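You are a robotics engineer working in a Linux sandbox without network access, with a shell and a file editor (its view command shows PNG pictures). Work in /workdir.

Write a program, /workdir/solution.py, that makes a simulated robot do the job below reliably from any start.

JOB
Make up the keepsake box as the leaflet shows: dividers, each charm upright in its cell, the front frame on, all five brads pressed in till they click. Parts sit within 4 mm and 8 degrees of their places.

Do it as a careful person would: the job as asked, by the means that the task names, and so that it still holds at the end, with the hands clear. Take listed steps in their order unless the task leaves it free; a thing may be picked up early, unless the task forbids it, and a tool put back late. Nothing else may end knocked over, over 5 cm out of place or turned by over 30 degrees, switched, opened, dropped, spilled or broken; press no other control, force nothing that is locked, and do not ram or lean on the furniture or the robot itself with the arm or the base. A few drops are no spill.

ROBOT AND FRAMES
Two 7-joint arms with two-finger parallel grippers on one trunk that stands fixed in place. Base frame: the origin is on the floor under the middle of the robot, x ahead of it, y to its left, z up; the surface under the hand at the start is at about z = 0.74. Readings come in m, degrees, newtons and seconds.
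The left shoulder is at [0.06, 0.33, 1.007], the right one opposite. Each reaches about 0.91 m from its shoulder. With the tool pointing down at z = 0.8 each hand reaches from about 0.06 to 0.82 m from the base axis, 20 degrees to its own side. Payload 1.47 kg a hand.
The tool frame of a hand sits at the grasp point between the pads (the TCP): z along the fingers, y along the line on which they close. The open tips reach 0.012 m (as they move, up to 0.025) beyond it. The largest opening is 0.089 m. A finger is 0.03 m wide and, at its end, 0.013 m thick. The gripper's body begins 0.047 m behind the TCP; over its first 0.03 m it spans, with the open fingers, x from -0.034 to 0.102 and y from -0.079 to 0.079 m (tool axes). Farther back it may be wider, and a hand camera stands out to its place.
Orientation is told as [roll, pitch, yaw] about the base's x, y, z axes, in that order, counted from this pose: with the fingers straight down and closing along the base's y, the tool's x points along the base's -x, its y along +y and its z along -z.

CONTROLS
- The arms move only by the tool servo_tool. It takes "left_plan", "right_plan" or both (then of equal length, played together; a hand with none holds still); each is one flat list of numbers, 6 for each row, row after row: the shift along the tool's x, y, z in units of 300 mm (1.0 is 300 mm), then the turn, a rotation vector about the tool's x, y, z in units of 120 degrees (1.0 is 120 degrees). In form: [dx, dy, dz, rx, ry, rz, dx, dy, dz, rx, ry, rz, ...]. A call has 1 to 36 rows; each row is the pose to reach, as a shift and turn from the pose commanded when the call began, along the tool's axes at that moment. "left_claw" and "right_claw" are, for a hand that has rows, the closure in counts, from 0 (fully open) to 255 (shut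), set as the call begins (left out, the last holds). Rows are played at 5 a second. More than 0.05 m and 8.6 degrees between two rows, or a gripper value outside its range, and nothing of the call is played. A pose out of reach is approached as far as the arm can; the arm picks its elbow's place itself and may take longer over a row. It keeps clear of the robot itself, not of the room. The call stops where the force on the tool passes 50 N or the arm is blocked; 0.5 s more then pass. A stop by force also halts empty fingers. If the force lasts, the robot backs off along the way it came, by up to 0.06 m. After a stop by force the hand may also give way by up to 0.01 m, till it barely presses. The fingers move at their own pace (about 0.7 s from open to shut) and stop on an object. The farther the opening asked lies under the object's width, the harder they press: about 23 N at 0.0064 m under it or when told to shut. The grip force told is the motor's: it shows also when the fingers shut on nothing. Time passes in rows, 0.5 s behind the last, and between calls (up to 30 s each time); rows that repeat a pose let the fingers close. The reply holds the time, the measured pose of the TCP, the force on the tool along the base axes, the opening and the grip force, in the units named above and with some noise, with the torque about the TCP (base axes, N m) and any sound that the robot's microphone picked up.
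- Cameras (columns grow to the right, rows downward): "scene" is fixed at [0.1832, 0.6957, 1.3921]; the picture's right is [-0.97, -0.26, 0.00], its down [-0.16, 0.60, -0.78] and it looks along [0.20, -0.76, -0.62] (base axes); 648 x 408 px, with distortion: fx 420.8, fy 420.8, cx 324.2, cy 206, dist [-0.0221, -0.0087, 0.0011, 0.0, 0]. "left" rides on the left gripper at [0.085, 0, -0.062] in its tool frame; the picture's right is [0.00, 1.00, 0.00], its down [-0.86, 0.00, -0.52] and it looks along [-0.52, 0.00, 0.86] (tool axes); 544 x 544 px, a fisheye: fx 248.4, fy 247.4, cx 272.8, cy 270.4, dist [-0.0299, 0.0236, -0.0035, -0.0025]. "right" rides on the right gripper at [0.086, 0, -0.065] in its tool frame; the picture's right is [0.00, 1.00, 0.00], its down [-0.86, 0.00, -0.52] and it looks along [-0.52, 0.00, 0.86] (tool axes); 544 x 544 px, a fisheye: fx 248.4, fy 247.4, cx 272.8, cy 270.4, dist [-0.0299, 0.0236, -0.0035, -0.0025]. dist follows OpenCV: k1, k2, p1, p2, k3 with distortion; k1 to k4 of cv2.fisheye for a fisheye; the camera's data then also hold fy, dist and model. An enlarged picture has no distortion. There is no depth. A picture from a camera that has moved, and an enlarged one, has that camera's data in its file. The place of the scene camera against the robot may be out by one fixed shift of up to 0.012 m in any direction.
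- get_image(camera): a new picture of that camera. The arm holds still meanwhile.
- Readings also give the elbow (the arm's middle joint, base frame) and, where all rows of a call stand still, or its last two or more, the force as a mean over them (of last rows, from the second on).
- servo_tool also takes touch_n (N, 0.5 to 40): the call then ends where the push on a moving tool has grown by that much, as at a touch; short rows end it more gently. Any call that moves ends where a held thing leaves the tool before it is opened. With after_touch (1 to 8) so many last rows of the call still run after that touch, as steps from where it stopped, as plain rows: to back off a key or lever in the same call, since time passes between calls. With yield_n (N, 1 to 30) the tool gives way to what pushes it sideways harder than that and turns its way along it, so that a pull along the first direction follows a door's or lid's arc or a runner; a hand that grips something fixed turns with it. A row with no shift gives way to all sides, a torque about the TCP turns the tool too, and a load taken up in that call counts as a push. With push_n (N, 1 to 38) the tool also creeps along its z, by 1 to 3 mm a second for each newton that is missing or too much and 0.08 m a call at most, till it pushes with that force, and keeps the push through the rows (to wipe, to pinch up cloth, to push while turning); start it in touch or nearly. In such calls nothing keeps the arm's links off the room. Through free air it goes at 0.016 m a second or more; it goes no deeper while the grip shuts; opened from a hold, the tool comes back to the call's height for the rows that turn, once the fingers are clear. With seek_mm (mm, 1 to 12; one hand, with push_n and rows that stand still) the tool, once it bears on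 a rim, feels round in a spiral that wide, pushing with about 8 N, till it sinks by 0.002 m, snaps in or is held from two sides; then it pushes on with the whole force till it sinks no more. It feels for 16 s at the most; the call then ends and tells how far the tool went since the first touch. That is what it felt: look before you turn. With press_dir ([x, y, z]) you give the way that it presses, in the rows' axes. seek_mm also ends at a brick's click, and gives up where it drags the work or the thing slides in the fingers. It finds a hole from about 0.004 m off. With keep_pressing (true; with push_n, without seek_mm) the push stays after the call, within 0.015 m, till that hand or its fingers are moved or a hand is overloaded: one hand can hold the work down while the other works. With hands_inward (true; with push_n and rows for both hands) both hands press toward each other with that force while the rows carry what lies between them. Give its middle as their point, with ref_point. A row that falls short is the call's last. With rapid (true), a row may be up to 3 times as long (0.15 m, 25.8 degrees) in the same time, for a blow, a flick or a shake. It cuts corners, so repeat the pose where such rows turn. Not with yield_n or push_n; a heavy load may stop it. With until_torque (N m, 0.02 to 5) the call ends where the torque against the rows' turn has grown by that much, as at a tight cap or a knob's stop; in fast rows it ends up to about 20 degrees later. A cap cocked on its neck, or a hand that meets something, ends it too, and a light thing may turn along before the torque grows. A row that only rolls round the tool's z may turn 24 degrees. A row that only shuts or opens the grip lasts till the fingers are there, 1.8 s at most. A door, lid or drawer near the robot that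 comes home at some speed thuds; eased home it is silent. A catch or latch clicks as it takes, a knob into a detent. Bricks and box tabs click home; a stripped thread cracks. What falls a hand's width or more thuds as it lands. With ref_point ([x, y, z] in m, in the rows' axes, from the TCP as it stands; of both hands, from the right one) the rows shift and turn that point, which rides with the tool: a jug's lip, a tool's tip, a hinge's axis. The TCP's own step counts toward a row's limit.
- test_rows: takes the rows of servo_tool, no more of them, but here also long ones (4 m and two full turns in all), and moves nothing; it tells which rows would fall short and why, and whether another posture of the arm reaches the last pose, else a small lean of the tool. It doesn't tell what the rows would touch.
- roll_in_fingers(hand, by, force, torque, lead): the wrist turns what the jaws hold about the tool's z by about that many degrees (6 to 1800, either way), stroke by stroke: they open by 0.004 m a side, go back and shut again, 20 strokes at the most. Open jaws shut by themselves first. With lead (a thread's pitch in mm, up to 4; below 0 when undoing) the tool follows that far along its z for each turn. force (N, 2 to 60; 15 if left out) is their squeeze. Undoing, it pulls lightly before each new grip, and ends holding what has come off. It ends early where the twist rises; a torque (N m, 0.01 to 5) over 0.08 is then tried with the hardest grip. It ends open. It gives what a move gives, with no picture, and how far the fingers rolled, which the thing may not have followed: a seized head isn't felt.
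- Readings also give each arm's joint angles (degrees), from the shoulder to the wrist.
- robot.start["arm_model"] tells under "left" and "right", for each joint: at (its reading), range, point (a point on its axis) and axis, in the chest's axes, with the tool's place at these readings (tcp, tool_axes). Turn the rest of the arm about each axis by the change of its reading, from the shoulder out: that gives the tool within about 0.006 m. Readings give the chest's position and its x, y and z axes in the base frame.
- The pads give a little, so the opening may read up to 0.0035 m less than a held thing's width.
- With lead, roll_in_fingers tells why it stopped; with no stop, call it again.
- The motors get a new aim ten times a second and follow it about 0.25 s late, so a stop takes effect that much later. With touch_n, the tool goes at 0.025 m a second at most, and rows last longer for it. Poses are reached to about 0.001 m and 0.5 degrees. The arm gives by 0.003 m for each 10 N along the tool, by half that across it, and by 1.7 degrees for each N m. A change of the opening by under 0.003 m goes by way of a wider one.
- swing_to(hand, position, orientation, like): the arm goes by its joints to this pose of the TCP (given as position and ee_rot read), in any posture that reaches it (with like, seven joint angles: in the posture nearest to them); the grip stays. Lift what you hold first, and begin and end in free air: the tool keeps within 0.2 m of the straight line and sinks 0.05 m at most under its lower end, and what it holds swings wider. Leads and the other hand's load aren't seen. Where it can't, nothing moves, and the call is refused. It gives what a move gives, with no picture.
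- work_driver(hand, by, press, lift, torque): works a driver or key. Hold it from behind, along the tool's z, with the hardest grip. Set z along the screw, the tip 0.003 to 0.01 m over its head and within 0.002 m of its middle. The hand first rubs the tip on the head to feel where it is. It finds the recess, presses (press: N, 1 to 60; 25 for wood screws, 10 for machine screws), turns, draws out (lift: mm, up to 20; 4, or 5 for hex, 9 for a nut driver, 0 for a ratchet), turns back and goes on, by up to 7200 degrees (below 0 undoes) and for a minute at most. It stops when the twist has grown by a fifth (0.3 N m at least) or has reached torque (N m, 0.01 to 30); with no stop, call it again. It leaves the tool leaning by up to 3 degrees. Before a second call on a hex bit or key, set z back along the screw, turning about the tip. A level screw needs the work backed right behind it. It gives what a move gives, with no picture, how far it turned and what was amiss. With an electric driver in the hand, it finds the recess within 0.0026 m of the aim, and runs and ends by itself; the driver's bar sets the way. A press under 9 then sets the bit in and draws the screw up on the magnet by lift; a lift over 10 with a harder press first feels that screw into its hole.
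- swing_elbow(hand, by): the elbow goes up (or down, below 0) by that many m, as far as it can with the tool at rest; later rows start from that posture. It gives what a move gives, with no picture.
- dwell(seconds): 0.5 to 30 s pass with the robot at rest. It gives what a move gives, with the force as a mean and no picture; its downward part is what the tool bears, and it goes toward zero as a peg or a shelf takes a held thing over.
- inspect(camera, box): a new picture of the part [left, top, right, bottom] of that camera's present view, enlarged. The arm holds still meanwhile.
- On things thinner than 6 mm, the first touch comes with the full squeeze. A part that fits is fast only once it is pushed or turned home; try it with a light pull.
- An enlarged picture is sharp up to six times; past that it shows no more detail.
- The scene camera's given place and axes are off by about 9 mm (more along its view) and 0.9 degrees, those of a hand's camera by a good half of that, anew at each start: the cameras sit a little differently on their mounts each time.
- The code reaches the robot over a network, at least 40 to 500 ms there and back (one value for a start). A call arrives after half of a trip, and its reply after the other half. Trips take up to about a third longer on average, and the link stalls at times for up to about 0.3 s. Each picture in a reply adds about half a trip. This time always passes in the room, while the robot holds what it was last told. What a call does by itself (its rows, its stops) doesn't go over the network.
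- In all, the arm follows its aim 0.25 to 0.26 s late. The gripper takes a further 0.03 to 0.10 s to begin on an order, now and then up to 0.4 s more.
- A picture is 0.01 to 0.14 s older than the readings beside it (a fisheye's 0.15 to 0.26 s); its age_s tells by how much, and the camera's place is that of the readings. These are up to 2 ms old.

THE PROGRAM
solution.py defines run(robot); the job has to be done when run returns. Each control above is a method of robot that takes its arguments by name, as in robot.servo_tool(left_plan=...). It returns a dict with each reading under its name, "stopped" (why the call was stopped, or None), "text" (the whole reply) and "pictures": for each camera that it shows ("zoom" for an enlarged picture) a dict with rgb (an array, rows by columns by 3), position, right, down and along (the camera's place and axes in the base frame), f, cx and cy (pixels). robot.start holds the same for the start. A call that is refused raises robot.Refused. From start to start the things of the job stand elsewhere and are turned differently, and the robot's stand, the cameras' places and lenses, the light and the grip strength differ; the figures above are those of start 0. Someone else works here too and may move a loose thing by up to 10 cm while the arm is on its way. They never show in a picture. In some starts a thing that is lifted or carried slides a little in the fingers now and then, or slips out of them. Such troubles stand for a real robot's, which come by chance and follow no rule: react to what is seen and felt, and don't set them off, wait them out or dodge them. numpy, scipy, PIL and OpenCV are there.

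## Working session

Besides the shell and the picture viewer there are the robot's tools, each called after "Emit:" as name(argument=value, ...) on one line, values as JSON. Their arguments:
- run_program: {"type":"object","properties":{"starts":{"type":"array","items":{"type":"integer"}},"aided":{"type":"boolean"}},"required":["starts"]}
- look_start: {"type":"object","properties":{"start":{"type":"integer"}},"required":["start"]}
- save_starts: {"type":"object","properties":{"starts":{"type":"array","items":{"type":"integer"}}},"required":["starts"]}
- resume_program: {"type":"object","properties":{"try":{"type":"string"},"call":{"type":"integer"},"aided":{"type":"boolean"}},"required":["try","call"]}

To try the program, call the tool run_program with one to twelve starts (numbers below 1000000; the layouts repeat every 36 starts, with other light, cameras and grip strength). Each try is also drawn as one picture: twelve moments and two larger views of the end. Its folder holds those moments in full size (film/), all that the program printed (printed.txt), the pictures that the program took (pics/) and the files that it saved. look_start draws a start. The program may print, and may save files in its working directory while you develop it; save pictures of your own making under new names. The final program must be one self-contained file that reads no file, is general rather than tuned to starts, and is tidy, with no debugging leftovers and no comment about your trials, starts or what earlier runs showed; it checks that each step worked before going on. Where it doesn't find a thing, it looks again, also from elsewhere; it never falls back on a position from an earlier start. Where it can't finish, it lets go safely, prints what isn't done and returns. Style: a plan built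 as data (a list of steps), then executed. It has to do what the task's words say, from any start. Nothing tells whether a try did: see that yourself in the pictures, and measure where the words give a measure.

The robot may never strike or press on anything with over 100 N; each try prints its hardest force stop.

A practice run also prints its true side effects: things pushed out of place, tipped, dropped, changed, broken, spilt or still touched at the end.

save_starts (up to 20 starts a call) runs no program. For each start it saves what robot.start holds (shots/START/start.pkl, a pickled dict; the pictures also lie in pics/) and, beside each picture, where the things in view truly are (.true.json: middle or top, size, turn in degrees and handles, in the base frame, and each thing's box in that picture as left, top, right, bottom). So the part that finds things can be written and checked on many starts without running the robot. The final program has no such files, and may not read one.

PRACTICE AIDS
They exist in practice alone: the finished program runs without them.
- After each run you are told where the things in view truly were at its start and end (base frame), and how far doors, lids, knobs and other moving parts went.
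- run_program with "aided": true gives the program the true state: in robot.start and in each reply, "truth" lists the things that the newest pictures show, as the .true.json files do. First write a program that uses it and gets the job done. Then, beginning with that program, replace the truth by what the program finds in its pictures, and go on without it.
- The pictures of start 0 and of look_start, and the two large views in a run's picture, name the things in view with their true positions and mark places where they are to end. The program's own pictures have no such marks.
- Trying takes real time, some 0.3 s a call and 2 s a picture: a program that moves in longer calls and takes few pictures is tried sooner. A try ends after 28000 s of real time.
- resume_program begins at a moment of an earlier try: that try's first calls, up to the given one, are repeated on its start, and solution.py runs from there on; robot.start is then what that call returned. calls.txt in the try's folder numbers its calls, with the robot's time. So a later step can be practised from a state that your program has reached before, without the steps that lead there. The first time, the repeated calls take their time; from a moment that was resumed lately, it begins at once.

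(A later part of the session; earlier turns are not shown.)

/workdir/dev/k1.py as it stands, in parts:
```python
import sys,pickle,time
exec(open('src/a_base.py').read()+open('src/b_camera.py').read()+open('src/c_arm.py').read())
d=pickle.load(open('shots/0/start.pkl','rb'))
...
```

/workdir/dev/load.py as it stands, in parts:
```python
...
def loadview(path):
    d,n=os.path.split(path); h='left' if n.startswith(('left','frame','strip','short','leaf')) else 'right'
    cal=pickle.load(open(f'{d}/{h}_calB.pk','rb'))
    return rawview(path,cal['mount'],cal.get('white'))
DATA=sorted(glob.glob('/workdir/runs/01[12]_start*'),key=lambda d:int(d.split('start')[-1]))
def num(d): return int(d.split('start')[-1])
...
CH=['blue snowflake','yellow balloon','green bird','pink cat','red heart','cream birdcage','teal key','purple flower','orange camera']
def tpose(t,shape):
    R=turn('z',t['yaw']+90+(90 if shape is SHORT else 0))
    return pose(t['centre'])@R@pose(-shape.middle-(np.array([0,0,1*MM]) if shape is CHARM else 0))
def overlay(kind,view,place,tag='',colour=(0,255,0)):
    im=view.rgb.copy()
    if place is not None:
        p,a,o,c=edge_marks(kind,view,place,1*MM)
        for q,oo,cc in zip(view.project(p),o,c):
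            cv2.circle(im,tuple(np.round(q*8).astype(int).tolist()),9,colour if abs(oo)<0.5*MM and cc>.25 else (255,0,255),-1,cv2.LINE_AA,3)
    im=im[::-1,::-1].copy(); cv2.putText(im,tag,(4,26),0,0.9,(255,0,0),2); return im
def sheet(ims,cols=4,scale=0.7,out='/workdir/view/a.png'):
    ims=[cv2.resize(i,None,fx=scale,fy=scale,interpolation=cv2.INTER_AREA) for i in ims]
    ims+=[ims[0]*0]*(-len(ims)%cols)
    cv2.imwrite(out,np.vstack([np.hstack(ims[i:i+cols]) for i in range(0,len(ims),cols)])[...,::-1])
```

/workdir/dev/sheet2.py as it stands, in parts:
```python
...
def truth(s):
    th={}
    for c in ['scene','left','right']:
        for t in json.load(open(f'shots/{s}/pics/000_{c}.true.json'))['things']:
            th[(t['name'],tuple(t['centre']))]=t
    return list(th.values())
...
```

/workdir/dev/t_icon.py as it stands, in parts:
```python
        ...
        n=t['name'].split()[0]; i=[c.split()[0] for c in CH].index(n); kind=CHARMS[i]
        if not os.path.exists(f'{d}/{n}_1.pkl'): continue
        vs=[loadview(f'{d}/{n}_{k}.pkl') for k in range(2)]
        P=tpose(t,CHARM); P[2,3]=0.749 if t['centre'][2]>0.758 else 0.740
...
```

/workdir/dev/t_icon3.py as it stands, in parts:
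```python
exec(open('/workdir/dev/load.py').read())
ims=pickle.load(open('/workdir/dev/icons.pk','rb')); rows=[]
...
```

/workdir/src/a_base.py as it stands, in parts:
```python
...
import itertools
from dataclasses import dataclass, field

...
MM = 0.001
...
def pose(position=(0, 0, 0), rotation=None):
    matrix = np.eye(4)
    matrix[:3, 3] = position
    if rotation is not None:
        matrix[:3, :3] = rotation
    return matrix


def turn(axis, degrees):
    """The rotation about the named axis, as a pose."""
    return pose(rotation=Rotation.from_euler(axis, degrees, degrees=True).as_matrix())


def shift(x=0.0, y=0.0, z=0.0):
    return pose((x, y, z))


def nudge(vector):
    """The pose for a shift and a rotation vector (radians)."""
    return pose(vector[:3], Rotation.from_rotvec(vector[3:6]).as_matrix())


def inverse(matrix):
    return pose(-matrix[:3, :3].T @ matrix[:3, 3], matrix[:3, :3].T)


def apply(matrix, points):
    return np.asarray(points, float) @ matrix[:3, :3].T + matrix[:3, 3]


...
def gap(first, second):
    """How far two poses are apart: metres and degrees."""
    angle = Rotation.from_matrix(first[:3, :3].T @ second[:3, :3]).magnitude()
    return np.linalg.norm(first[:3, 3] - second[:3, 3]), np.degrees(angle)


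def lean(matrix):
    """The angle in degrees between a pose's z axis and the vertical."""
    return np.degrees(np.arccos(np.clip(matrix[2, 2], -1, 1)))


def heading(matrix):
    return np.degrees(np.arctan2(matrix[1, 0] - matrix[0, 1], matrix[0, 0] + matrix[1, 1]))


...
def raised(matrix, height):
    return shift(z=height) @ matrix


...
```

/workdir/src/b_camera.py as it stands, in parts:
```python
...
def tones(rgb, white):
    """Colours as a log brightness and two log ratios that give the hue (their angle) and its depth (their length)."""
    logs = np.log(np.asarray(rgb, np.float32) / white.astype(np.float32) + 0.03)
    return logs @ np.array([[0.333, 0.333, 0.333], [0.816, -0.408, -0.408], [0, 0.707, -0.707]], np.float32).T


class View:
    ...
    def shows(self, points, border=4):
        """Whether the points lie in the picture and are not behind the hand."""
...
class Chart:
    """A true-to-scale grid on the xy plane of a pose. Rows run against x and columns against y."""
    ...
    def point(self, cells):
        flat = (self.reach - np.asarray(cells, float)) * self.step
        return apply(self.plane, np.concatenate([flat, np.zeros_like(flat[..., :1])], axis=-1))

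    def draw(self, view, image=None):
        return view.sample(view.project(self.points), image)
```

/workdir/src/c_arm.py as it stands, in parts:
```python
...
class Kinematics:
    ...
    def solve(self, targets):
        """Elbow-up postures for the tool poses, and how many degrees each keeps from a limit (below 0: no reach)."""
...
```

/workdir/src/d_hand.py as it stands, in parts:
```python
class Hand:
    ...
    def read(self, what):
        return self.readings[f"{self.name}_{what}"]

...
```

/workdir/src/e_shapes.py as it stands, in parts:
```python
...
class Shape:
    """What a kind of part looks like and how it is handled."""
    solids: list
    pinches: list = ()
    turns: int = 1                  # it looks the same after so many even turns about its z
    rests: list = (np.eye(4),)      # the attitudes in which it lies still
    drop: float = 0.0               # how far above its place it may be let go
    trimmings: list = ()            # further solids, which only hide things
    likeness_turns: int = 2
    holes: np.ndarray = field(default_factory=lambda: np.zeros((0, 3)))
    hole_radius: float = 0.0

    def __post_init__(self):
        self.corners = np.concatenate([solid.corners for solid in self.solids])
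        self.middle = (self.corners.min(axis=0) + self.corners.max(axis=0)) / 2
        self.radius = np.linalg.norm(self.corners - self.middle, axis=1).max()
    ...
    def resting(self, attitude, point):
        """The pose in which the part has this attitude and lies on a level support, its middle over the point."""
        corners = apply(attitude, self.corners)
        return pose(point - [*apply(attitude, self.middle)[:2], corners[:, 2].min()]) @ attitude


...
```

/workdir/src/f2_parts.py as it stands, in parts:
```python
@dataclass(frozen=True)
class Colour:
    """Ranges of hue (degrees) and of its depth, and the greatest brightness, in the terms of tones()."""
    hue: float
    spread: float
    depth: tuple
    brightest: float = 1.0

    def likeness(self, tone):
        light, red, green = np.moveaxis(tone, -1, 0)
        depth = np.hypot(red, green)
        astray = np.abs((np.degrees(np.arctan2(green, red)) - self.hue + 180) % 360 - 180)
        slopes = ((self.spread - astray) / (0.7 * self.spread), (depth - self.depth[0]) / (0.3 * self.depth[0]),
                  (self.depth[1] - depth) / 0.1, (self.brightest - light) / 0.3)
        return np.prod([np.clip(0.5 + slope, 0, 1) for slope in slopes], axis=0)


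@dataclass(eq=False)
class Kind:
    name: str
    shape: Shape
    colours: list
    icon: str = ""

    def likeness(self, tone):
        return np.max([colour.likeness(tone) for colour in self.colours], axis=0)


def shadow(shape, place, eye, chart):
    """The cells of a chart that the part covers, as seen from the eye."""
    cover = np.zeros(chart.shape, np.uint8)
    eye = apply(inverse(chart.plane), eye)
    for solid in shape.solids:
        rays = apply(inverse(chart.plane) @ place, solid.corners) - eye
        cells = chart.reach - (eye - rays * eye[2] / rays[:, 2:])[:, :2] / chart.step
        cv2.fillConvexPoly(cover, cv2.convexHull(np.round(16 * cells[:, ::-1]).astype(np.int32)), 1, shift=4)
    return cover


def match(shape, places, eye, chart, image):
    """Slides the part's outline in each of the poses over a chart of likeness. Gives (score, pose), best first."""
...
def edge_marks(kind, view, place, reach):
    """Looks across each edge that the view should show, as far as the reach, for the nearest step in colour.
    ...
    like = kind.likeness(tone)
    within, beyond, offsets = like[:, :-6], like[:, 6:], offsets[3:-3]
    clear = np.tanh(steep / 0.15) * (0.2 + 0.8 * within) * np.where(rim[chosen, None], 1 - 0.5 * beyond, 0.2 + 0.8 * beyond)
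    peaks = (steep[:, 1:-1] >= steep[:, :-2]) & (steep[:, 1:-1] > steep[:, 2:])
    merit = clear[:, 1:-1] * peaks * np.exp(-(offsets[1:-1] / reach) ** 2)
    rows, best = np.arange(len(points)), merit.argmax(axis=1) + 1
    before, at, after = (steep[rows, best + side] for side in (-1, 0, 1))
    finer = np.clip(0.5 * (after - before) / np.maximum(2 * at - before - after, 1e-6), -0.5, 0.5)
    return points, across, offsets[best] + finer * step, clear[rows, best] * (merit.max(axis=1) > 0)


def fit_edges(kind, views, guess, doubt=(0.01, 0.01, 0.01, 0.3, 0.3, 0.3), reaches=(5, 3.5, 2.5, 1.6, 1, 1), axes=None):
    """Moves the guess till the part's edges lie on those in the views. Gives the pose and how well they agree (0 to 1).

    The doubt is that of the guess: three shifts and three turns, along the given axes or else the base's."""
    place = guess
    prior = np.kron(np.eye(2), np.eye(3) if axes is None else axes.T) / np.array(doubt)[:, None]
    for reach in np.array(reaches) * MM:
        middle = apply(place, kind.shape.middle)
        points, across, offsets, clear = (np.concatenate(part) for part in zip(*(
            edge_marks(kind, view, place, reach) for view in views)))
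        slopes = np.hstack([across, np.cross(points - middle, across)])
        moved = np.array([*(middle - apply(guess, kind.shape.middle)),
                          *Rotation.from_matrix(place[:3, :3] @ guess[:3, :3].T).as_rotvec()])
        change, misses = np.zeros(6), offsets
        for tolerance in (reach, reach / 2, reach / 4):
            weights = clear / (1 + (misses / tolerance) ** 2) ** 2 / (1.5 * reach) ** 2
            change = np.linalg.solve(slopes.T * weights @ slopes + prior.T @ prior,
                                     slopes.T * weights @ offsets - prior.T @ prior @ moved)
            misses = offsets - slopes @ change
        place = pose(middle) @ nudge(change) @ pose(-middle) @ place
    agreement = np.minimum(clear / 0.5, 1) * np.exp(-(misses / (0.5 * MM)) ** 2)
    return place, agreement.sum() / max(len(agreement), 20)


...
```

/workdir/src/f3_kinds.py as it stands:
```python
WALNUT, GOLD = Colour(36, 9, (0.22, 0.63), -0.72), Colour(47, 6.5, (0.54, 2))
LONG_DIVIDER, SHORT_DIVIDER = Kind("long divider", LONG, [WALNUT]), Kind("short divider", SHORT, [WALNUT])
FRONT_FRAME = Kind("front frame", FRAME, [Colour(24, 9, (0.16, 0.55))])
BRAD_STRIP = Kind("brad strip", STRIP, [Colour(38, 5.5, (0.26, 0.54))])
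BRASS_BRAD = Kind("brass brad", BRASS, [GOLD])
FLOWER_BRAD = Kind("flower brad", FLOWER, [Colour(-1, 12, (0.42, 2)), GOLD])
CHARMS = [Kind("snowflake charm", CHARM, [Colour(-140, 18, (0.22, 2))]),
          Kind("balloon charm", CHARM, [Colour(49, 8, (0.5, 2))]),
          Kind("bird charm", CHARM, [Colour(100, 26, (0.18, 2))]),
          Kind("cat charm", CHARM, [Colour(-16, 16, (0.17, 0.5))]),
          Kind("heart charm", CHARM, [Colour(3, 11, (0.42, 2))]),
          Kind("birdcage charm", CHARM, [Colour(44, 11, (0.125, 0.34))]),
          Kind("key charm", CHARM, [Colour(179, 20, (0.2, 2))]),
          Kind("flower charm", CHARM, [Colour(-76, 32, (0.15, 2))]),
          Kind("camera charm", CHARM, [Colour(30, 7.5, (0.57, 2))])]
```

View /workdir/view/a.png

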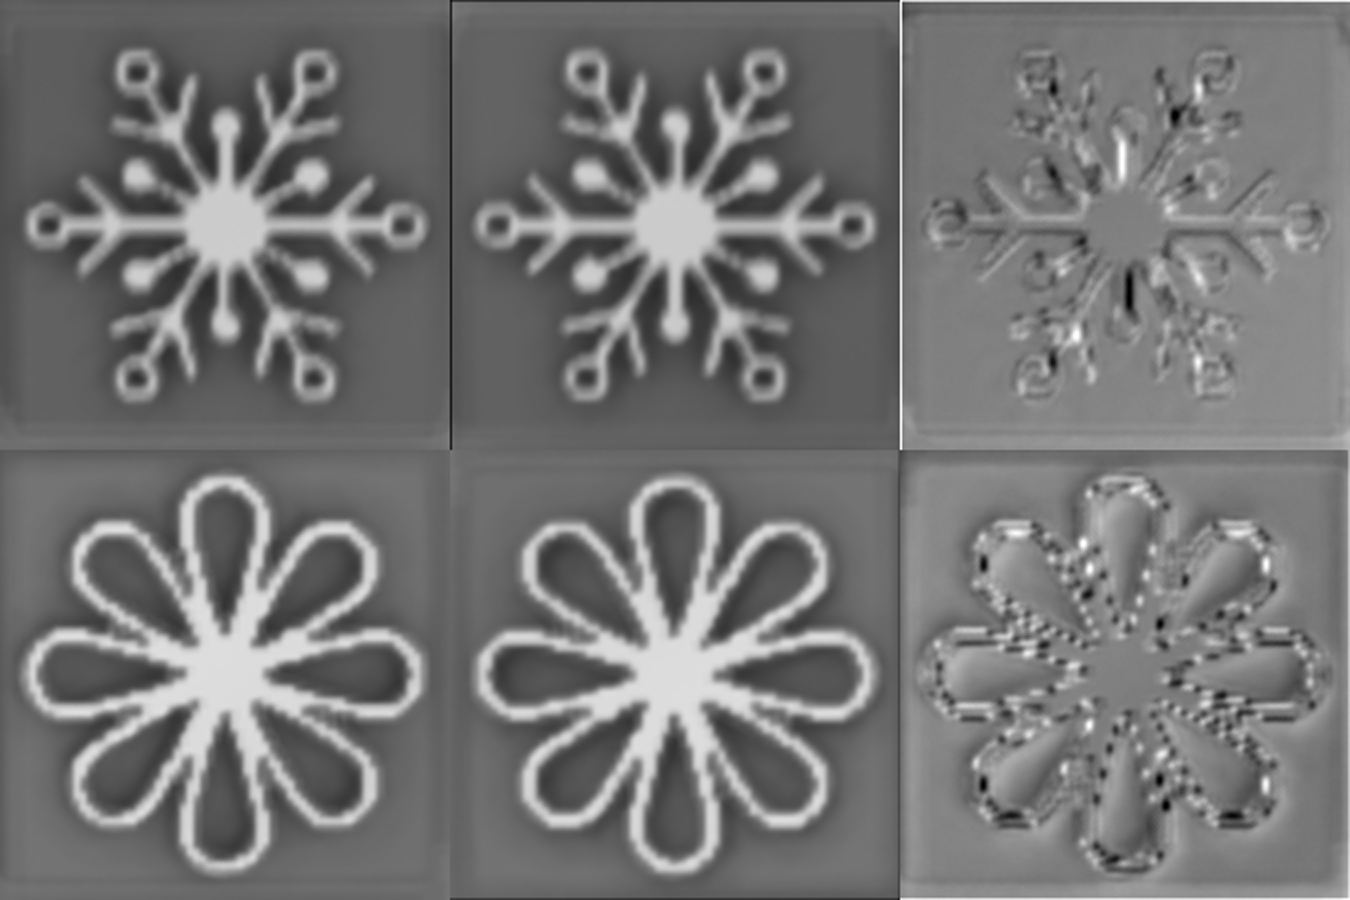

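```bash
cd /workdir; python3 - <<'EOF'
s=open('src/f2_parts.py').read()
i=s.index('def fit_edges')
s=s[:i]+'''@dataclass
class Fit:
    """A part's pose, the share of its edges that the pictures bear out, and how many edge points they should show."""
    place: np.ndarray
    agreement: float
    points: int

    @property
    def merit(self):
        return (self.agreement - 0.4) * self.points


def fit_edges(kind, views, guess, doubt=(0.01, 0.01, 0.01, 0.3, 0.3, 0.3), reaches=(5, 3.5, 2.5, 1.6, 1, 1), axes=None):
    """Moves the guess till the part's edges lie on those in the views.

    The doubt is that of the guess: three shifts and three turns, along the given axes or else the base's."""
    place = guess
    prior = np.kron(np.eye(2), np.eye(3) if axes is None else axes.T) / np.array(doubt)[:, None]
    for reach in np.array(reaches) * MM:
        middle = apply(place, kind.shape.middle)
        points, across, offsets, clear = (np.concatenate(part) for part in zip(*(
            edge_marks(kind, view, place, reach) for view in views)))
        slopes = np.hstack([across, np.cross(points - middle, across)])
        moved = np.array([*(middle - apply(guess, kind.shape.middle)),
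                          *Rotation.from_matrix(place[:3, :3] @ guess[:3, :3].T).as_rotvec()])
        change, misses = np.zeros(6), offsets
        for tolerance in (reach, reach / 2, reach / 4):
            weights = clear / (1 + (misses / tolerance) ** 2) ** 2 / (1.5 * reach) ** 2
            change = np.linalg.solve(slopes.T * weights @ slopes + prior.T @ prior,
                                     slopes.T * weights @ offsets - prior.T @ prior @ moved)
            misses = offsets - slopes @ change
        place = pose(middle) @ nudge(change) @ pose(-middle) @ place
    agreement = np.minimum(clear / 0.4, 1) * np.exp(-(misses / (0.6 * MM)) ** 2)
    return Fit(place, agreement.sum() / max(len(agreement), 20), len(agreement))


def settled(kind, views, fit, floors):
    """The fit made finer by the knowledge that the part lies flat on one of the floors, if it seems to."""
    shape = kind.shape
    for rest, floor in itertools.product(shape.rests, floors):
        attitude = pose(rotation=fit.place[:3, :3]) @ inverse(rest)
        flat = shape.resting(turn("z", heading(attitude)) @ rest, np.array([*apply(fit.place, shape.middle)[:2], floor]))
        if lean(attitude) < 7 and gap(flat, fit.place)[0] < 4 * MM:
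            finer = fit_edges(kind, views, flat, (0.005, 0.005, 0.0003, 0.002, 0.002, 0.1), (2.5, 1.6, 1, 1))
            if finer.agreement > fit.agreement - 0.06:
                return finer
    return fit


def icon_likeness(kind, view, place):
    """How like its icon the top of a charm looks, from -1 to 1."""
    chart = Chart(place @ shift(z=25.5 * MM), 13.5 * MM, 0.25 * MM)
    seen = view.shows(chart.points) & (apply(inverse(place), view.eye)[2] > 0.06)
    size = kind.icon.shape
    weight = cv2.resize(seen.astype(np.float32), size, interpolation=cv2.INTER_AREA) > 0.99
    image = cv2.resize(chart.draw(view).mean(axis=-1), size, interpolation=cv2.INTER_AREA)
    return np.corrcoef(image[weight], kind.icon[weight])[0, 1] if weight.mean() > 0.6 else np.nan


def right_way_up(kind, views, fit):
    """Turns a charm's fit so that its icon is upright. A fit whose icon is another one loses its agreement."""
    options = [fit.place, fit.place @ turn("z", 180)]
    scores = np.array([[icon_likeness(kind, view, place) for place in options] for view in views])
    scores = scores[np.isfinite(scores[:, 0])]
    if not len(scores):
        return fit
    scores = scores.mean(axis=0)
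    return Fit(options[scores.argmax()], fit.agreement * (scores.max() > 0.6), fit.points)


def locate(kind, views, point, reach, floors, hints=()):
    """The best fit for a part that lies within reach of the point; hints are poses to try besides."""
    shape, view = kind.shape, views[-1]
    chart = Chart(shift(*point[:2], point[2] + 5 * MM), reach + shape.radius, max(0.6 * MM, shape.radius / 50))
    image = kind.likeness(tones(chart.draw(view), view.white)) * view.shows(chart.points)
    guesses = []
    for rest in shape.rests:
        upright = rest[2, 2] ** 2 > 0.9
        yaws = np.arange(0, 360 / (shape.likeness_turns if upright else 1), min(15, 0.5 / shape.radius))
        places = [shape.resting(turn("z", yaw) @ rest, point) for yaw in yaws]
        guesses += match(shape, places, view.eye, chart, image)[:3]
    guesses = [place for _, place in sorted(guesses, key=lambda guess: -guess[0])[:8]]
    fits = [fit_edges(kind, views, guess) for guess in [*hints, *guesses]]
    fits = [fit for fit in fits if apply(fit.place, shape.corners)[:, 2].min() > min(floors) - 6 * MM]
    if kind.icon is not None:
        fits = [right_way_up(kind, views, fit) for fit in fits]
    best = max(fits, key=lambda fit: fit.merit, default=Fit(np.eye(4), 0.0, 0))
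    return settled(kind, views, best, floors)
'''
s=s.replace('''    icon: str = ""
''','''    icon: np.ndarray = None
''').replace('''    return points, across, offsets[best] + finer * step, clear[rows, best] * (merit.max(axis=1) > 0)''',
'''    return points, across, offsets[best] + finer * step + BEVEL * rim[chosen], clear[rows, best] * (merit.max(axis=1) > 0)''')
s=s.replace('''@dataclass(frozen=True)
class Colour:''','''BEVEL = 0.18 * MM


@dataclass(frozen=True)
class Colour:''')
open('src/f2_parts.py','w').write(s)
s=open('src/f3_kinds.py').read()
i=s.index('CHARMS = [')
s=s[:i]+'''ICONS = """
|            |    .++.    |            |            |            |     ..     |    ....    |     ..     |            |
|   .    .   |   +####+   |            |   +..#     | .##+  +##. |     ++     |    +..+    |    ....    |            |
|    .  .    |  .######.  |         .  |   +###     |.####++####.|    +##+    |    +..+    |  ........  |  +###      |
|    ....    |  ########  | .      ++#.|   ####     |+##########+|   +####+   |     ++     |  . .... .  |.##########.|
|   . .. .   |  ########  | ##+...###. |   +###     |.##########.|  .######.  |     ..     | ... ++ ... |+##########.|
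| ....##.... |  ########  | .##+####+  |   .###     | ########## |  .######.  |     ..     |. ..+##+.. .|+##########.|
| ....##.... |  +######+  |   ##+++#.  |   +####+.  |  ########  |  .######.  |     ..     |. ..+##+.. .|+#####++###.|
|   . .. .   |   +####+   |    +###+   |  .######.  |   ######   |  .######.  |     ..     | ... ++ ... |+##########.|
|    ....    |    +..+    |     .+.    |  .######.  |    ####    |  .######.  |     ..     |  . .... .  |+##########.|
|    .  .    |    +..+    |            |  .######.  |     ##     |  .######.  |     ..     |  ........  |.##########.|
|   .    .   |     ##     |            |   +####.   |     ..     |  .######.  |    .#.     |    ....    |            |
|            |     ++     |            |    .++     |            |  .++++++.  |     .      |     ..     |            |
"""
WHITE, BLACK = 1, -1


def charm(index, name, colour, ink):
    icon = np.array([[" .+#".index(mark) for mark in line.split("|")[index + 1]] for line in ICONS.strip().splitlines()])
    either_way_up = np.array_equal(icon, icon[::-1, ::-1])
    return Kind(f"{name} charm", replace(CHARM, turns=2) if either_way_up else CHARM, [colour], ink * icon)


CHARMS = [charm(index, *looks) for index, looks in enumerate([
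    ("snowflake", Colour(-140, 18, (0.22, 2)), WHITE), ("balloon", Colour(49, 8, (0.5, 2)), BLACK),
    ("bird", Colour(100, 26, (0.18, 2)), WHITE), ("cat", Colour(-16, 16, (0.17, 0.5)), BLACK),
    ("heart", Colour(3, 11, (0.42, 2)), WHITE), ("birdcage", Colour(44, 11, (0.125, 0.34)), BLACK),
    ("key", Colour(179, 20, (0.2, 2)), WHITE), ("flower", Colour(-76, 32, (0.15, 2)), WHITE),
    ("camera", Colour(30, 7.5, (0.57, 2)), BLACK)])]


'''
open('src/f3_kinds.py','w').write(s)
s=open('src/a_base.py').read()
s=s.replace('from dataclasses import dataclass, field','from dataclasses import dataclass, field, replace')
open('src/a_base.py','w').write(s)
s=open('dev/load.py').read()
s=s.replace("(np.array([0,0,1*MM]) if shape is CHARM else 0)","(np.array([0,0,1*MM]) if len(shape.trimmings) else 0)")
open('dev/load.py','w').write(s)
EOF
cat > dev/t_charm.py <<'EOF'
exec(open('/workdir/dev/load.py').read())
rng=np.random.default_rng(0); rows=[]; bad=[]; t0=time.time(); NV=int(sys.argv[1])
for d in DATA[::int(sys.argv[2])]:
    s=num(d)
    for t in truth(s):
        if 'mount' not in t['name']: continue
        n=t['name'].split()[0]; kind=CHARMS[[c.split()[0] for c in CH].index(n)]
        if not os.path.exists(f'{d}/{n}_1.pkl'): continue
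        vs=[loadview(f'{d}/{n}_{k}.pkl') for k in range(NV)]
        p=np.array(t['centre'])+rng.normal(0,.004,3); p[2]=.745
        f=locate(kind,vs,p,0.02,(0.74,0.749)); P,q=f.place,f.agreement
        m=360/kind.shape.turns
        e=(apply(P,[0,0,.013])-t['centre'])*1000; dy=(heading(P)-t['yaw']-90+m/2)%m-m/2; dt=lean(P)-t['tilt']
        ic=[icon_likeness(kind,vs[0],P@turn('z',a)) for a in (0,180)]; oth=max(icon_likeness(k,vs[0],P@turn('z',a)) for k in CHARMS if k is not kind for a in (0,180))
        rows.append([*e,dy,dt,q,t['tilt'],*ic,oth,CHARMS.index(kind)])
        if q<0.6 or (t['tilt']==0 and np.abs(e).max()>1.3) or abs(dy)>3 or abs(dt)>3:
            print(s,n,np.round(rows[-1],2)); bad+=[overlay(kind,v,P,f'{s} {q:.2f}') for v in vs]
rows=np.array(rows); f=rows[rows[:,6]==0]; print(len(rows),'median',np.median(f,0),'\nstd',f.std(0),'q pct',np.percentile(rows[:,5],[1,10,50]),'%.2fs each'%((time.time()-t0)/len(rows)))
g=rows[rows[:,6]>0]; print('tilted',len(g),np.median(g,0),g.std(0))
for i in range(9):
    r=rows[rows[:,10]==i]; print(CH[i],'min icon %.2f, min margin %.2f, other %.2f, q %.2f'%(r[:,7].min(),(r[:,7]-r[:,8]).min(),r[:,9].max(),r[:,5].min()))
if bad: sheet(bad[:12])
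EOF
python3 dev/t_charm.py 1 1
```

```text
2 blue [  0.14   0.23   2.16   6.79 125.82   0.72   0.      nan    nan    nan   0.  ]
4 pink [ -3.78   0.16  10.49 -14.98 110.84   0.56  10.      nan    nan    nan   3.  ]
5 blue [  0.28  -0.27   0.88  -5.   124.93   0.72   0.      nan    nan    nan   0.  ]
5 purple [  0.2    0.31   1.54   6.3  125.22   0.71   0.      nan    nan    nan   7.  ]
5 orange [  -0.36    0.54    0.05 -179.83    0.      0.92    0.      0.76    0.96    0.44    8.  ]
9 green [  2.54  16.92  13.53 179.52 118.     0.38   0.      nan    nan    nan   2.  ]
9 teal [  1.26  -0.08   0.57 165.38 109.81   0.49   0.      nan    nan    nan   6.  ]
10 teal [  -0.08    0.39    0.39 -173.59  123.94    0.69    0.       nan     nan     nan    6.  ]
12 yellow [ 0.08  0.3   1.7  -0.23  0.96  0.94  0.    0.87  0.56  0.82  1.  ]
12 cream [-2.6   0.08  2.22 -1.81 11.23  0.66  0.    0.78  0.38  0.72  5.  ]
14 red [ 0.43 -0.13  1.99 -0.03  2.06  0.83  0.    0.89  0.33  0.65  4.  ]
14 purple [  7.19  -1.56  13.53  89.26 118.     0.36   0.      nan    nan    nan   7.  ]
25 orange [   0.43   -0.06    0.05 -179.54    0.      0.9     0.      0.81    0.95    0.44    8.  ]
27 pink [-0.77  1.28  3.19  0.07 -8.23  0.77 16.    0.71  0.62  0.81  3.  ]
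27 purple [ -0.31   0.47   3.22   2.35 127.57   0.7    0.      nan    nan    nan   7.  ]
29 yellow [-0.05  0.02  2.2   0.35  0.47  0.85  0.    0.9   0.53  0.86  1.  ]
29 green [ 0.05  0.07  2.   -0.07  1.07  0.97  0.    0.94  0.46  0.51  2.  ]
29 red [  3.13   0.19  -6.77 176.33 160.53   0.65  12.      nan    nan    nan   4.  ]
29 purple [  0.55   0.01   3.2    3.08 127.08   0.7    0.      nan    nan    nan   7.  ]
31 yellow [  0.45   0.35 -10.47  -3.3  158.05   0.66  19.      nan    nan    nan   1.  ]
35 teal [  0.14   0.14   3.23  -3.23 127.39   0.71   0.      nan    nan    nan   6.  ]
35 purple [ -0.36   0.67   3.    -3.27 127.36   0.69   0.      nan    nan    nan   7.  ]
116 median [ 0.0038 -0.0106  0.0201 -0.0258  0.004   0.8722  0.         nan     nan     nan  4.    ] 
std [ 0.8492  1.69    2.0015 39.507  37.8394  0.1028  0.         nan     nan     nan  2.6389] q pct [0.3955 0.7117 0.8712] 1.02s each
tilted 12 [-0.2465 -0.1213  0.1611  0.0703 -0.703   0.8651 12.         nan     nan     nan  3.    ] [ 1.475   0.5741  4.8296 49.3642 63.7962  0.1096  2.7487     nan     nan     nan  1.9508]
blue snowflake min icon nan, min margin nan, other nan, q 0.72
yellow balloon min icon nan, min margin nan, other nan, q 0.66
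green bird min icon nan, min margin nan, other nan, q 0.38
pink cat min icon nan, min margin nan, other nan, q 0.56
red heart min icon nan, min margin nan, other nan, q 0.65
cream birdcage min icon 0.78, min margin 0.25, other 0.85, q 0.66
teal key min icon nan, min margin nan, other nan, q 0.49
purple flower min icon nan, min margin nan, other nan, q 0.36
orange camera min icon 0.76, min margin -0.20, other 0.51, q 0.80
```

View /workdir/view/a.png

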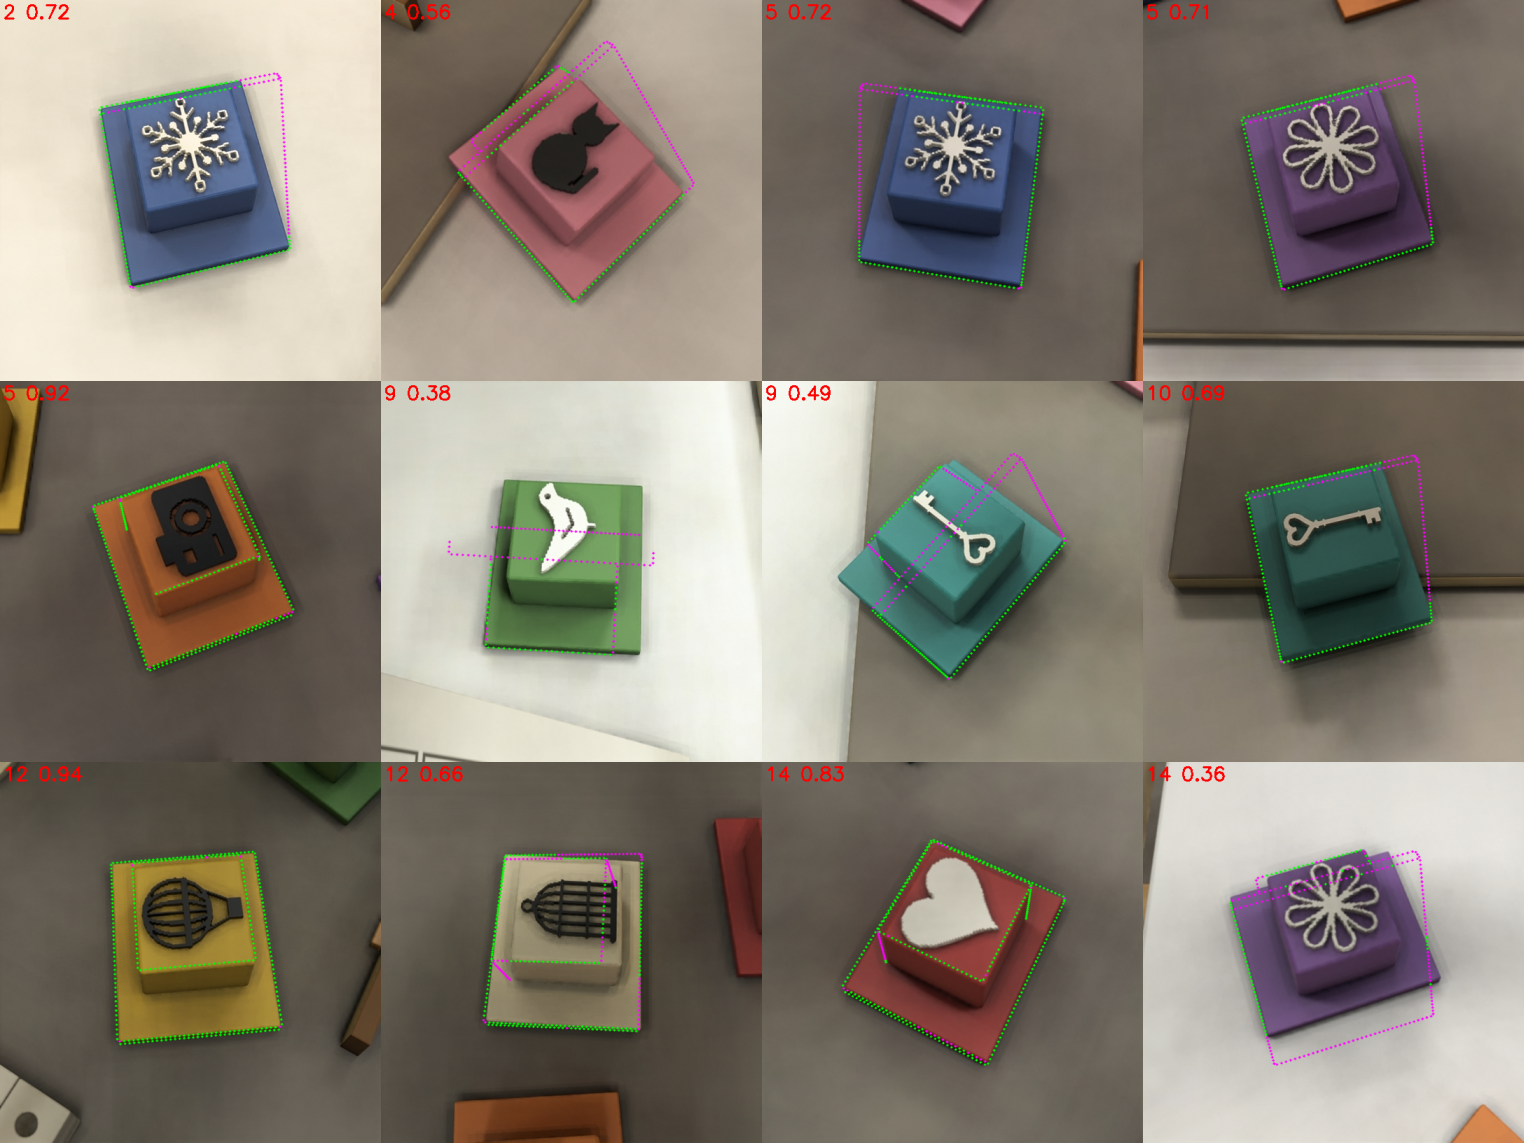

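```bash
cd /workdir; python3 - <<'EOF'
s=open('src/f2_parts.py').read()
i=s.index('def settled')
s=s[:i]+'''def icon_likeness(kind, view, place):
    """How like its icon the top of a charm looks, from -1 to 1; nan if the view does not show it."""
    chart = Chart(place @ shift(z=25.5 * MM), 15.5 * MM, 0.25 * MM)
    if apply(inverse(place), view.eye)[2] < 0.06 or view.shows(chart.points[::6, ::6]).mean() < 0.9:
        return np.nan
    image = cv2.blur(chart.draw(view).mean(axis=-1), (9, 9))
    return max(np.corrcoef(image[row:row + 108:9, column:column + 108:9].ravel(), kind.icon.ravel())[0, 1]
               for row in range(4, 22, 2) for column in range(4, 22, 2))


def right_way_up(kind, views, fit):
    """Turns a charm's fit so that its icon is upright. A fit with another icon, or none, loses its agreement."""
    options = [fit.place, fit.place @ turn("z", 180)]
    scores = np.array([[icon_likeness(kind, view, place) for place in options] for view in views])
    scores = scores[np.isfinite(scores[:, 0])]
    if not len(scores):
        return fit
    scores = scores.mean(axis=0)
    return Fit(options[scores.argmax()], fit.agreement * (scores.max() > 0.6), fit.points)


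def refine(kind, views, guess, floors):
    """Fits a part from a guess. Unless the views clearly say otherwise, it keeps its lean and lies on a floor."""
    shape = kind.shape
    fit = fit_edges(kind, views, guess, (0.01, 0.01, 0.01, 0.002, 0.002, 0.3))
    rise = min((floor - apply(fit.place, shape.corners)[:, 2].min() for floor in floors), key=abs)
    options = [(0.04, fit), (0, fit_edges(kind, views, fit.place, reaches=(3.5, 2.5, 1.6, 1, 1)))]
    if abs(rise) < 5 * MM:
        options.append((0.1, fit_edges(kind, views, raised(fit.place, rise), (0.005, 0.005, 0.0003, 0.002, 0.002, 0.1),
                                       (2.5, 1.6, 1, 1))))
    fit = max(options, key=lambda option: option[0] + option[1].agreement)[1]
    if apply(fit.place, shape.corners)[:, 2].min() < min(floors) - 6 * MM:
        return Fit(fit.place, 0.0, fit.points)
    return fit if kind.icon is None else right_way_up(kind, views, fit)


def guesses(kind, view, point, reach):
    """Poses that a part within reach of the point may have, the usual ones first."""
    shape = kind.shape
    chart = Chart(shift(*point[:2], point[2] + 5 * MM), reach + shape.radius, max(0.6 * MM, shape.radius / 50))
    image = kind.likeness(tones(chart.draw(view), view.white)) * view.shows(chart.points)
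    for rest in shape.rests:
        yaws = np.arange(0, 360 / (shape.likeness_turns if rest[2, 2] ** 2 > 0.9 else 1), min(15, 0.5 / shape.radius))
        found = match(shape, [shape.resting(turn("z", yaw) @ rest, point) for yaw in yaws], view.eye, chart, image)
        distinct = []
        for score, place in found:
            if score > 0.15 and len(distinct) < 3 and all(gap(place, other)[1] > 20 for other in distinct):
                distinct.append(place)
                yield place
        if rest is shape.rests[0] and distinct:
            middle = apply(distinct[0], shape.middle)
            for place, way in itertools.product(distinct[:2], range(0, 360, 90)):
                yield pose(middle) @ turn("z", way) @ turn("y", shape.wobble) @ turn("z", -way) @ pose(-middle) @ place


def locate(kind, views, point, reach, floors, hints=()):
    """The best fit for a part that lies within reach of the point; hints are poses to try first."""
    best = Fit(np.eye(4), 0.0, 0)
    for guess in itertools.chain(hints, guesses(kind, views[-1], point, reach)):
        fit = refine(kind, views, guess, floors)
        if fit.merit > best.merit:
            best = fit
        if best.agreement > 0.82:
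            break
    return best
'''
open('src/f2_parts.py','w').write(s)
s=open('src/e_shapes.py').read()
s=s.replace('''    trimmings: list = ()  ''','''    wobble: float = 15.0            # how far it may lean, in degrees, where it lies on an edge
    trimmings: list = ()  ''')
open('src/e_shapes.py','w').write(s)
EOF
python3 dev/t_charm.py 1 1
```

```text
14 purple [  1.28   0.37   3.87   0.39 108.     0.51   0.      nan    nan    nan   7.  ]
27 pink [-0.76  1.31  3.13  0.1  -8.25  0.78 16.    0.86  0.65  0.82  3.  ]
29 yellow [-0.02  0.03  1.97  0.36  0.    0.86  0.    0.96  0.68  0.89  1.  ]
29 green [ 0.07  0.07  2.07 -0.08  1.09  0.97  0.    0.97  0.49  0.53  2.  ]
116 median [-0.0185 -0.0226  0.0205 -0.0227  0.0067  0.8782  0.         nan     nan     nan  4.    ] 
std [ 0.3498  0.3271  0.5656  0.3112 10.5292  0.0589  0.         nan     nan     nan  2.6389] q pct [0.7186 0.8238 0.8807] 0.56s each
tilted 12 [-0.3303 -0.3154  0.1107  0.1234 -0.2331  0.8878 12.      0.9467  0.6463  0.6867  3.    ] [0.4489 0.6011 1.239  0.576  2.3047 0.0533 2.7487 0.0631 0.1451 0.1725 1.9508]
blue snowflake min icon 0.66, min margin 0.00, other 0.63, q 0.81
yellow balloon min icon 0.93, min margin 0.17, other 0.89, q 0.83
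green bird min icon 0.92, min margin 0.45, other 0.62, q 0.83
pink cat min icon 0.86, min margin 0.21, other 0.87, q 0.78
red heart min icon 0.94, min margin 0.52, other 0.67, q 0.82
cream birdcage min icon 0.92, min margin 0.13, other 0.85, q 0.71
teal key min icon 0.63, min margin 0.22, other 0.49, q 0.83
purple flower min icon nan, min margin nan, other nan, q 0.51
orange camera min icon 0.93, min margin 0.06, other 0.57, q 0.83
```

```bash
cd /workdir; cat > dev/t_icon4.py <<'EOF'
exec(open('/workdir/dev/load.py').read())
crops=[]
if not os.path.exists('dev/crops.pk'):
  for d in DATA:
    s=num(d)
    for t in truth(s):
        if 'mount' not in t['name']: continue
        n=t['name'].split()[0]; i=[c.split()[0] for c in CH].index(n); kind=CHARMS[i]
        if not os.path.exists(f'{d}/{n}_1.pkl'): continue
        vs=[loadview(f'{d}/{n}_{k}.pkl') for k in range(2)]
        k2=Kind('',kind.shape,kind.colours); p=np.array(t['centre']); p[2]=.745
        P=locate(k2,vs,p,0.02,(.74,.749)).place
        if abs((heading(P)-t['yaw']-90+180)%360-180)>90: P=P@turn('z',180)
        for v in vs: crops.append((i,Chart(P@shift(z=25.5*MM),15.5*MM,0.25*MM).draw(v).mean(-1)))
  pickle.dump(crops,open('dev/crops.pk','wb'))
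crops=pickle.load(open('dev/crops.pk','rb'))
RAMP=' .:+*#'
for N,c in ((12,9),(13,8),(18,6)):
    o=(125-N*c)//2+c//2; T=[]
    for i in range(9):
        m=np.mean([(cv2.blur(g,(c,c))-g.mean())/g.std() for j,g in crops if j==i],0)[o:o+N*c:c,o:o+N*c:c]*np.sign(CHARMS[i].icon.sum())
        if i in (0,7): m=(m+m[::-1,::-1])/2
        bg=np.median(np.r_[m[0,:2],m[0,-2:],m[-1,:2],m[-1,-2:]])
        T.append(np.round(np.clip((m-bg)/(m.max()-bg),0,1)*5).astype(int))
    def sc(g,t):
        im=cv2.blur(g,(c,c)); return max(np.corrcoef(im[r:r+N*c:c,q:q+N*c:c].ravel(),t.ravel())[0,1] for r in range(o-8,o+9,2) for q in range(o-8,o+9,2))
    print(N)
    for i in range(9):
        t=T[i]*np.sign(CHARMS[i].icon.sum()); a=np.array([(sc(g,t),sc(g[::-1,::-1].copy(),t)) for j,g in crops if j==i])
        print('  ',CH[i],'min %.2f margin min %.2f med %.2f'%(a[:,0].min(),(a[:,0]-a[:,1]).min(),np.median(a[:,0]-a[:,1])))
    open(f'dev/icons{N}.txt','w').write('\n'.join('|'+'|'.join(''.join(RAMP[v] for v in t[r]) for t in T)+'|' for r in range(N))+'\n')
EOF
python3 dev/t_icon4.py; cat dev/icons12.txt
```

```text
12
   blue snowflake min 0.73 margin min -0.03 med 0.00
   yellow balloon min 0.95 margin min 0.17 med 0.27
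   green bird min 0.85 margin min 0.45 med 0.49
   pink cat min 0.96 margin min 0.26 med 0.29
   red heart min 0.94 margin min 0.48 med 0.54
   cream birdcage min 0.96 margin min 0.17 med 0.28
   teal key min 0.67 margin min 0.27 med 0.41
   purple flower min 0.72 margin min -0.03 med 0.01
   orange camera min 0.96 margin min 0.05 med 0.08
13
   blue snowflake min 0.81 margin min -0.02 med -0.00
   yellow balloon min 0.95 margin min 0.18 med 0.28
   green bird min 0.89 margin min 0.46 med 0.50
   pink cat min 0.97 margin min 0.27 med 0.30
   red heart min 0.94 margin min 0.52 med 0.61
   cream birdcage min 0.96 margin min 0.16 med 0.26
   teal key min 0.79 margin min 0.38 med 0.44
   purple flower min 0.79 margin min -0.02 med 0.01
   orange camera min 0.95 margin min 0.06 med 0.09
18
   blue snowflake min 0.70 margin min -0.05 med -0.01
   yellow balloon min 0.94 margin min 0.20 med 0.28
   green bird min 0.83 margin min 0.48 med 0.52
   pink cat min 0.96 margin min 0.29 med 0.32
   red heart min 0.94 margin min 0.50 med 0.57
   cream birdcage min 0.95 margin min 0.18 med 0.30
   teal key min 0.69 margin min 0.38 med 0.50
   purple flower min 0.74 margin min -0.05 med 0.01
   orange camera min 0.94 margin min 0.05 med 0.09
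|            |   .:++:.   |            |   .. .     |            |     ::     |    .::.    |     ..     |            |
|   .    .   |  .*####+.  |            |   ++:*.    | .**+  :**: |    .**.    |    + .:    |            |  ....      |
|    .  .    |  +******+  |            |  .****.    | ####+:####.|   .*##*.   |    :  +    |  . .  ...  | .****:.... |
|    :  :    | .********. |        ++*.|  .****:    |:##########+|  .*#**#+   |     :+     |    .... .  |:**********:|
|   : .. :   | .********. | **:. .*##: |  .+***.    |.##########:|  :******.  |     ..     |  .. ++ ..  |+****###***+|
|  : .##. :. | .*######*. |  *#**###+  |   :***:.   | *######### |  +**##**:  |     ..     |.  .+##+.  .|+***##**#**+|
| .: .##. :  |  +######+  |   *#::+*.  |  .*****+:  |  *#######. |  ++****+:  |      .     |.  .+##+.  .|+***#*+*#**+|
|   : .. :   |  .+####+.  |    *###*   |  :*****#+  |   *#####.  |  +******:  |      .     |  .. ++ ..  |+***#***#**+|
|    :  :    |   .*++*.   |     .+.    |  :*****#+  |    *##*.   |  +**###*:  |      .     |  . ....    |+###*####**+|
|    .  .    |    ++++    |            |  .*****#:  |     **     |  +******:  |     :.     |  ...  . .  |:**********:|
|   .    .   |    :**:    |            |  .+****+.  |     ..     |  +******+  |     #.     |            | .......... |
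|            |    .++.    |            |   .:++:    |            |  +******+  |     :.     |     ..     |            |
```

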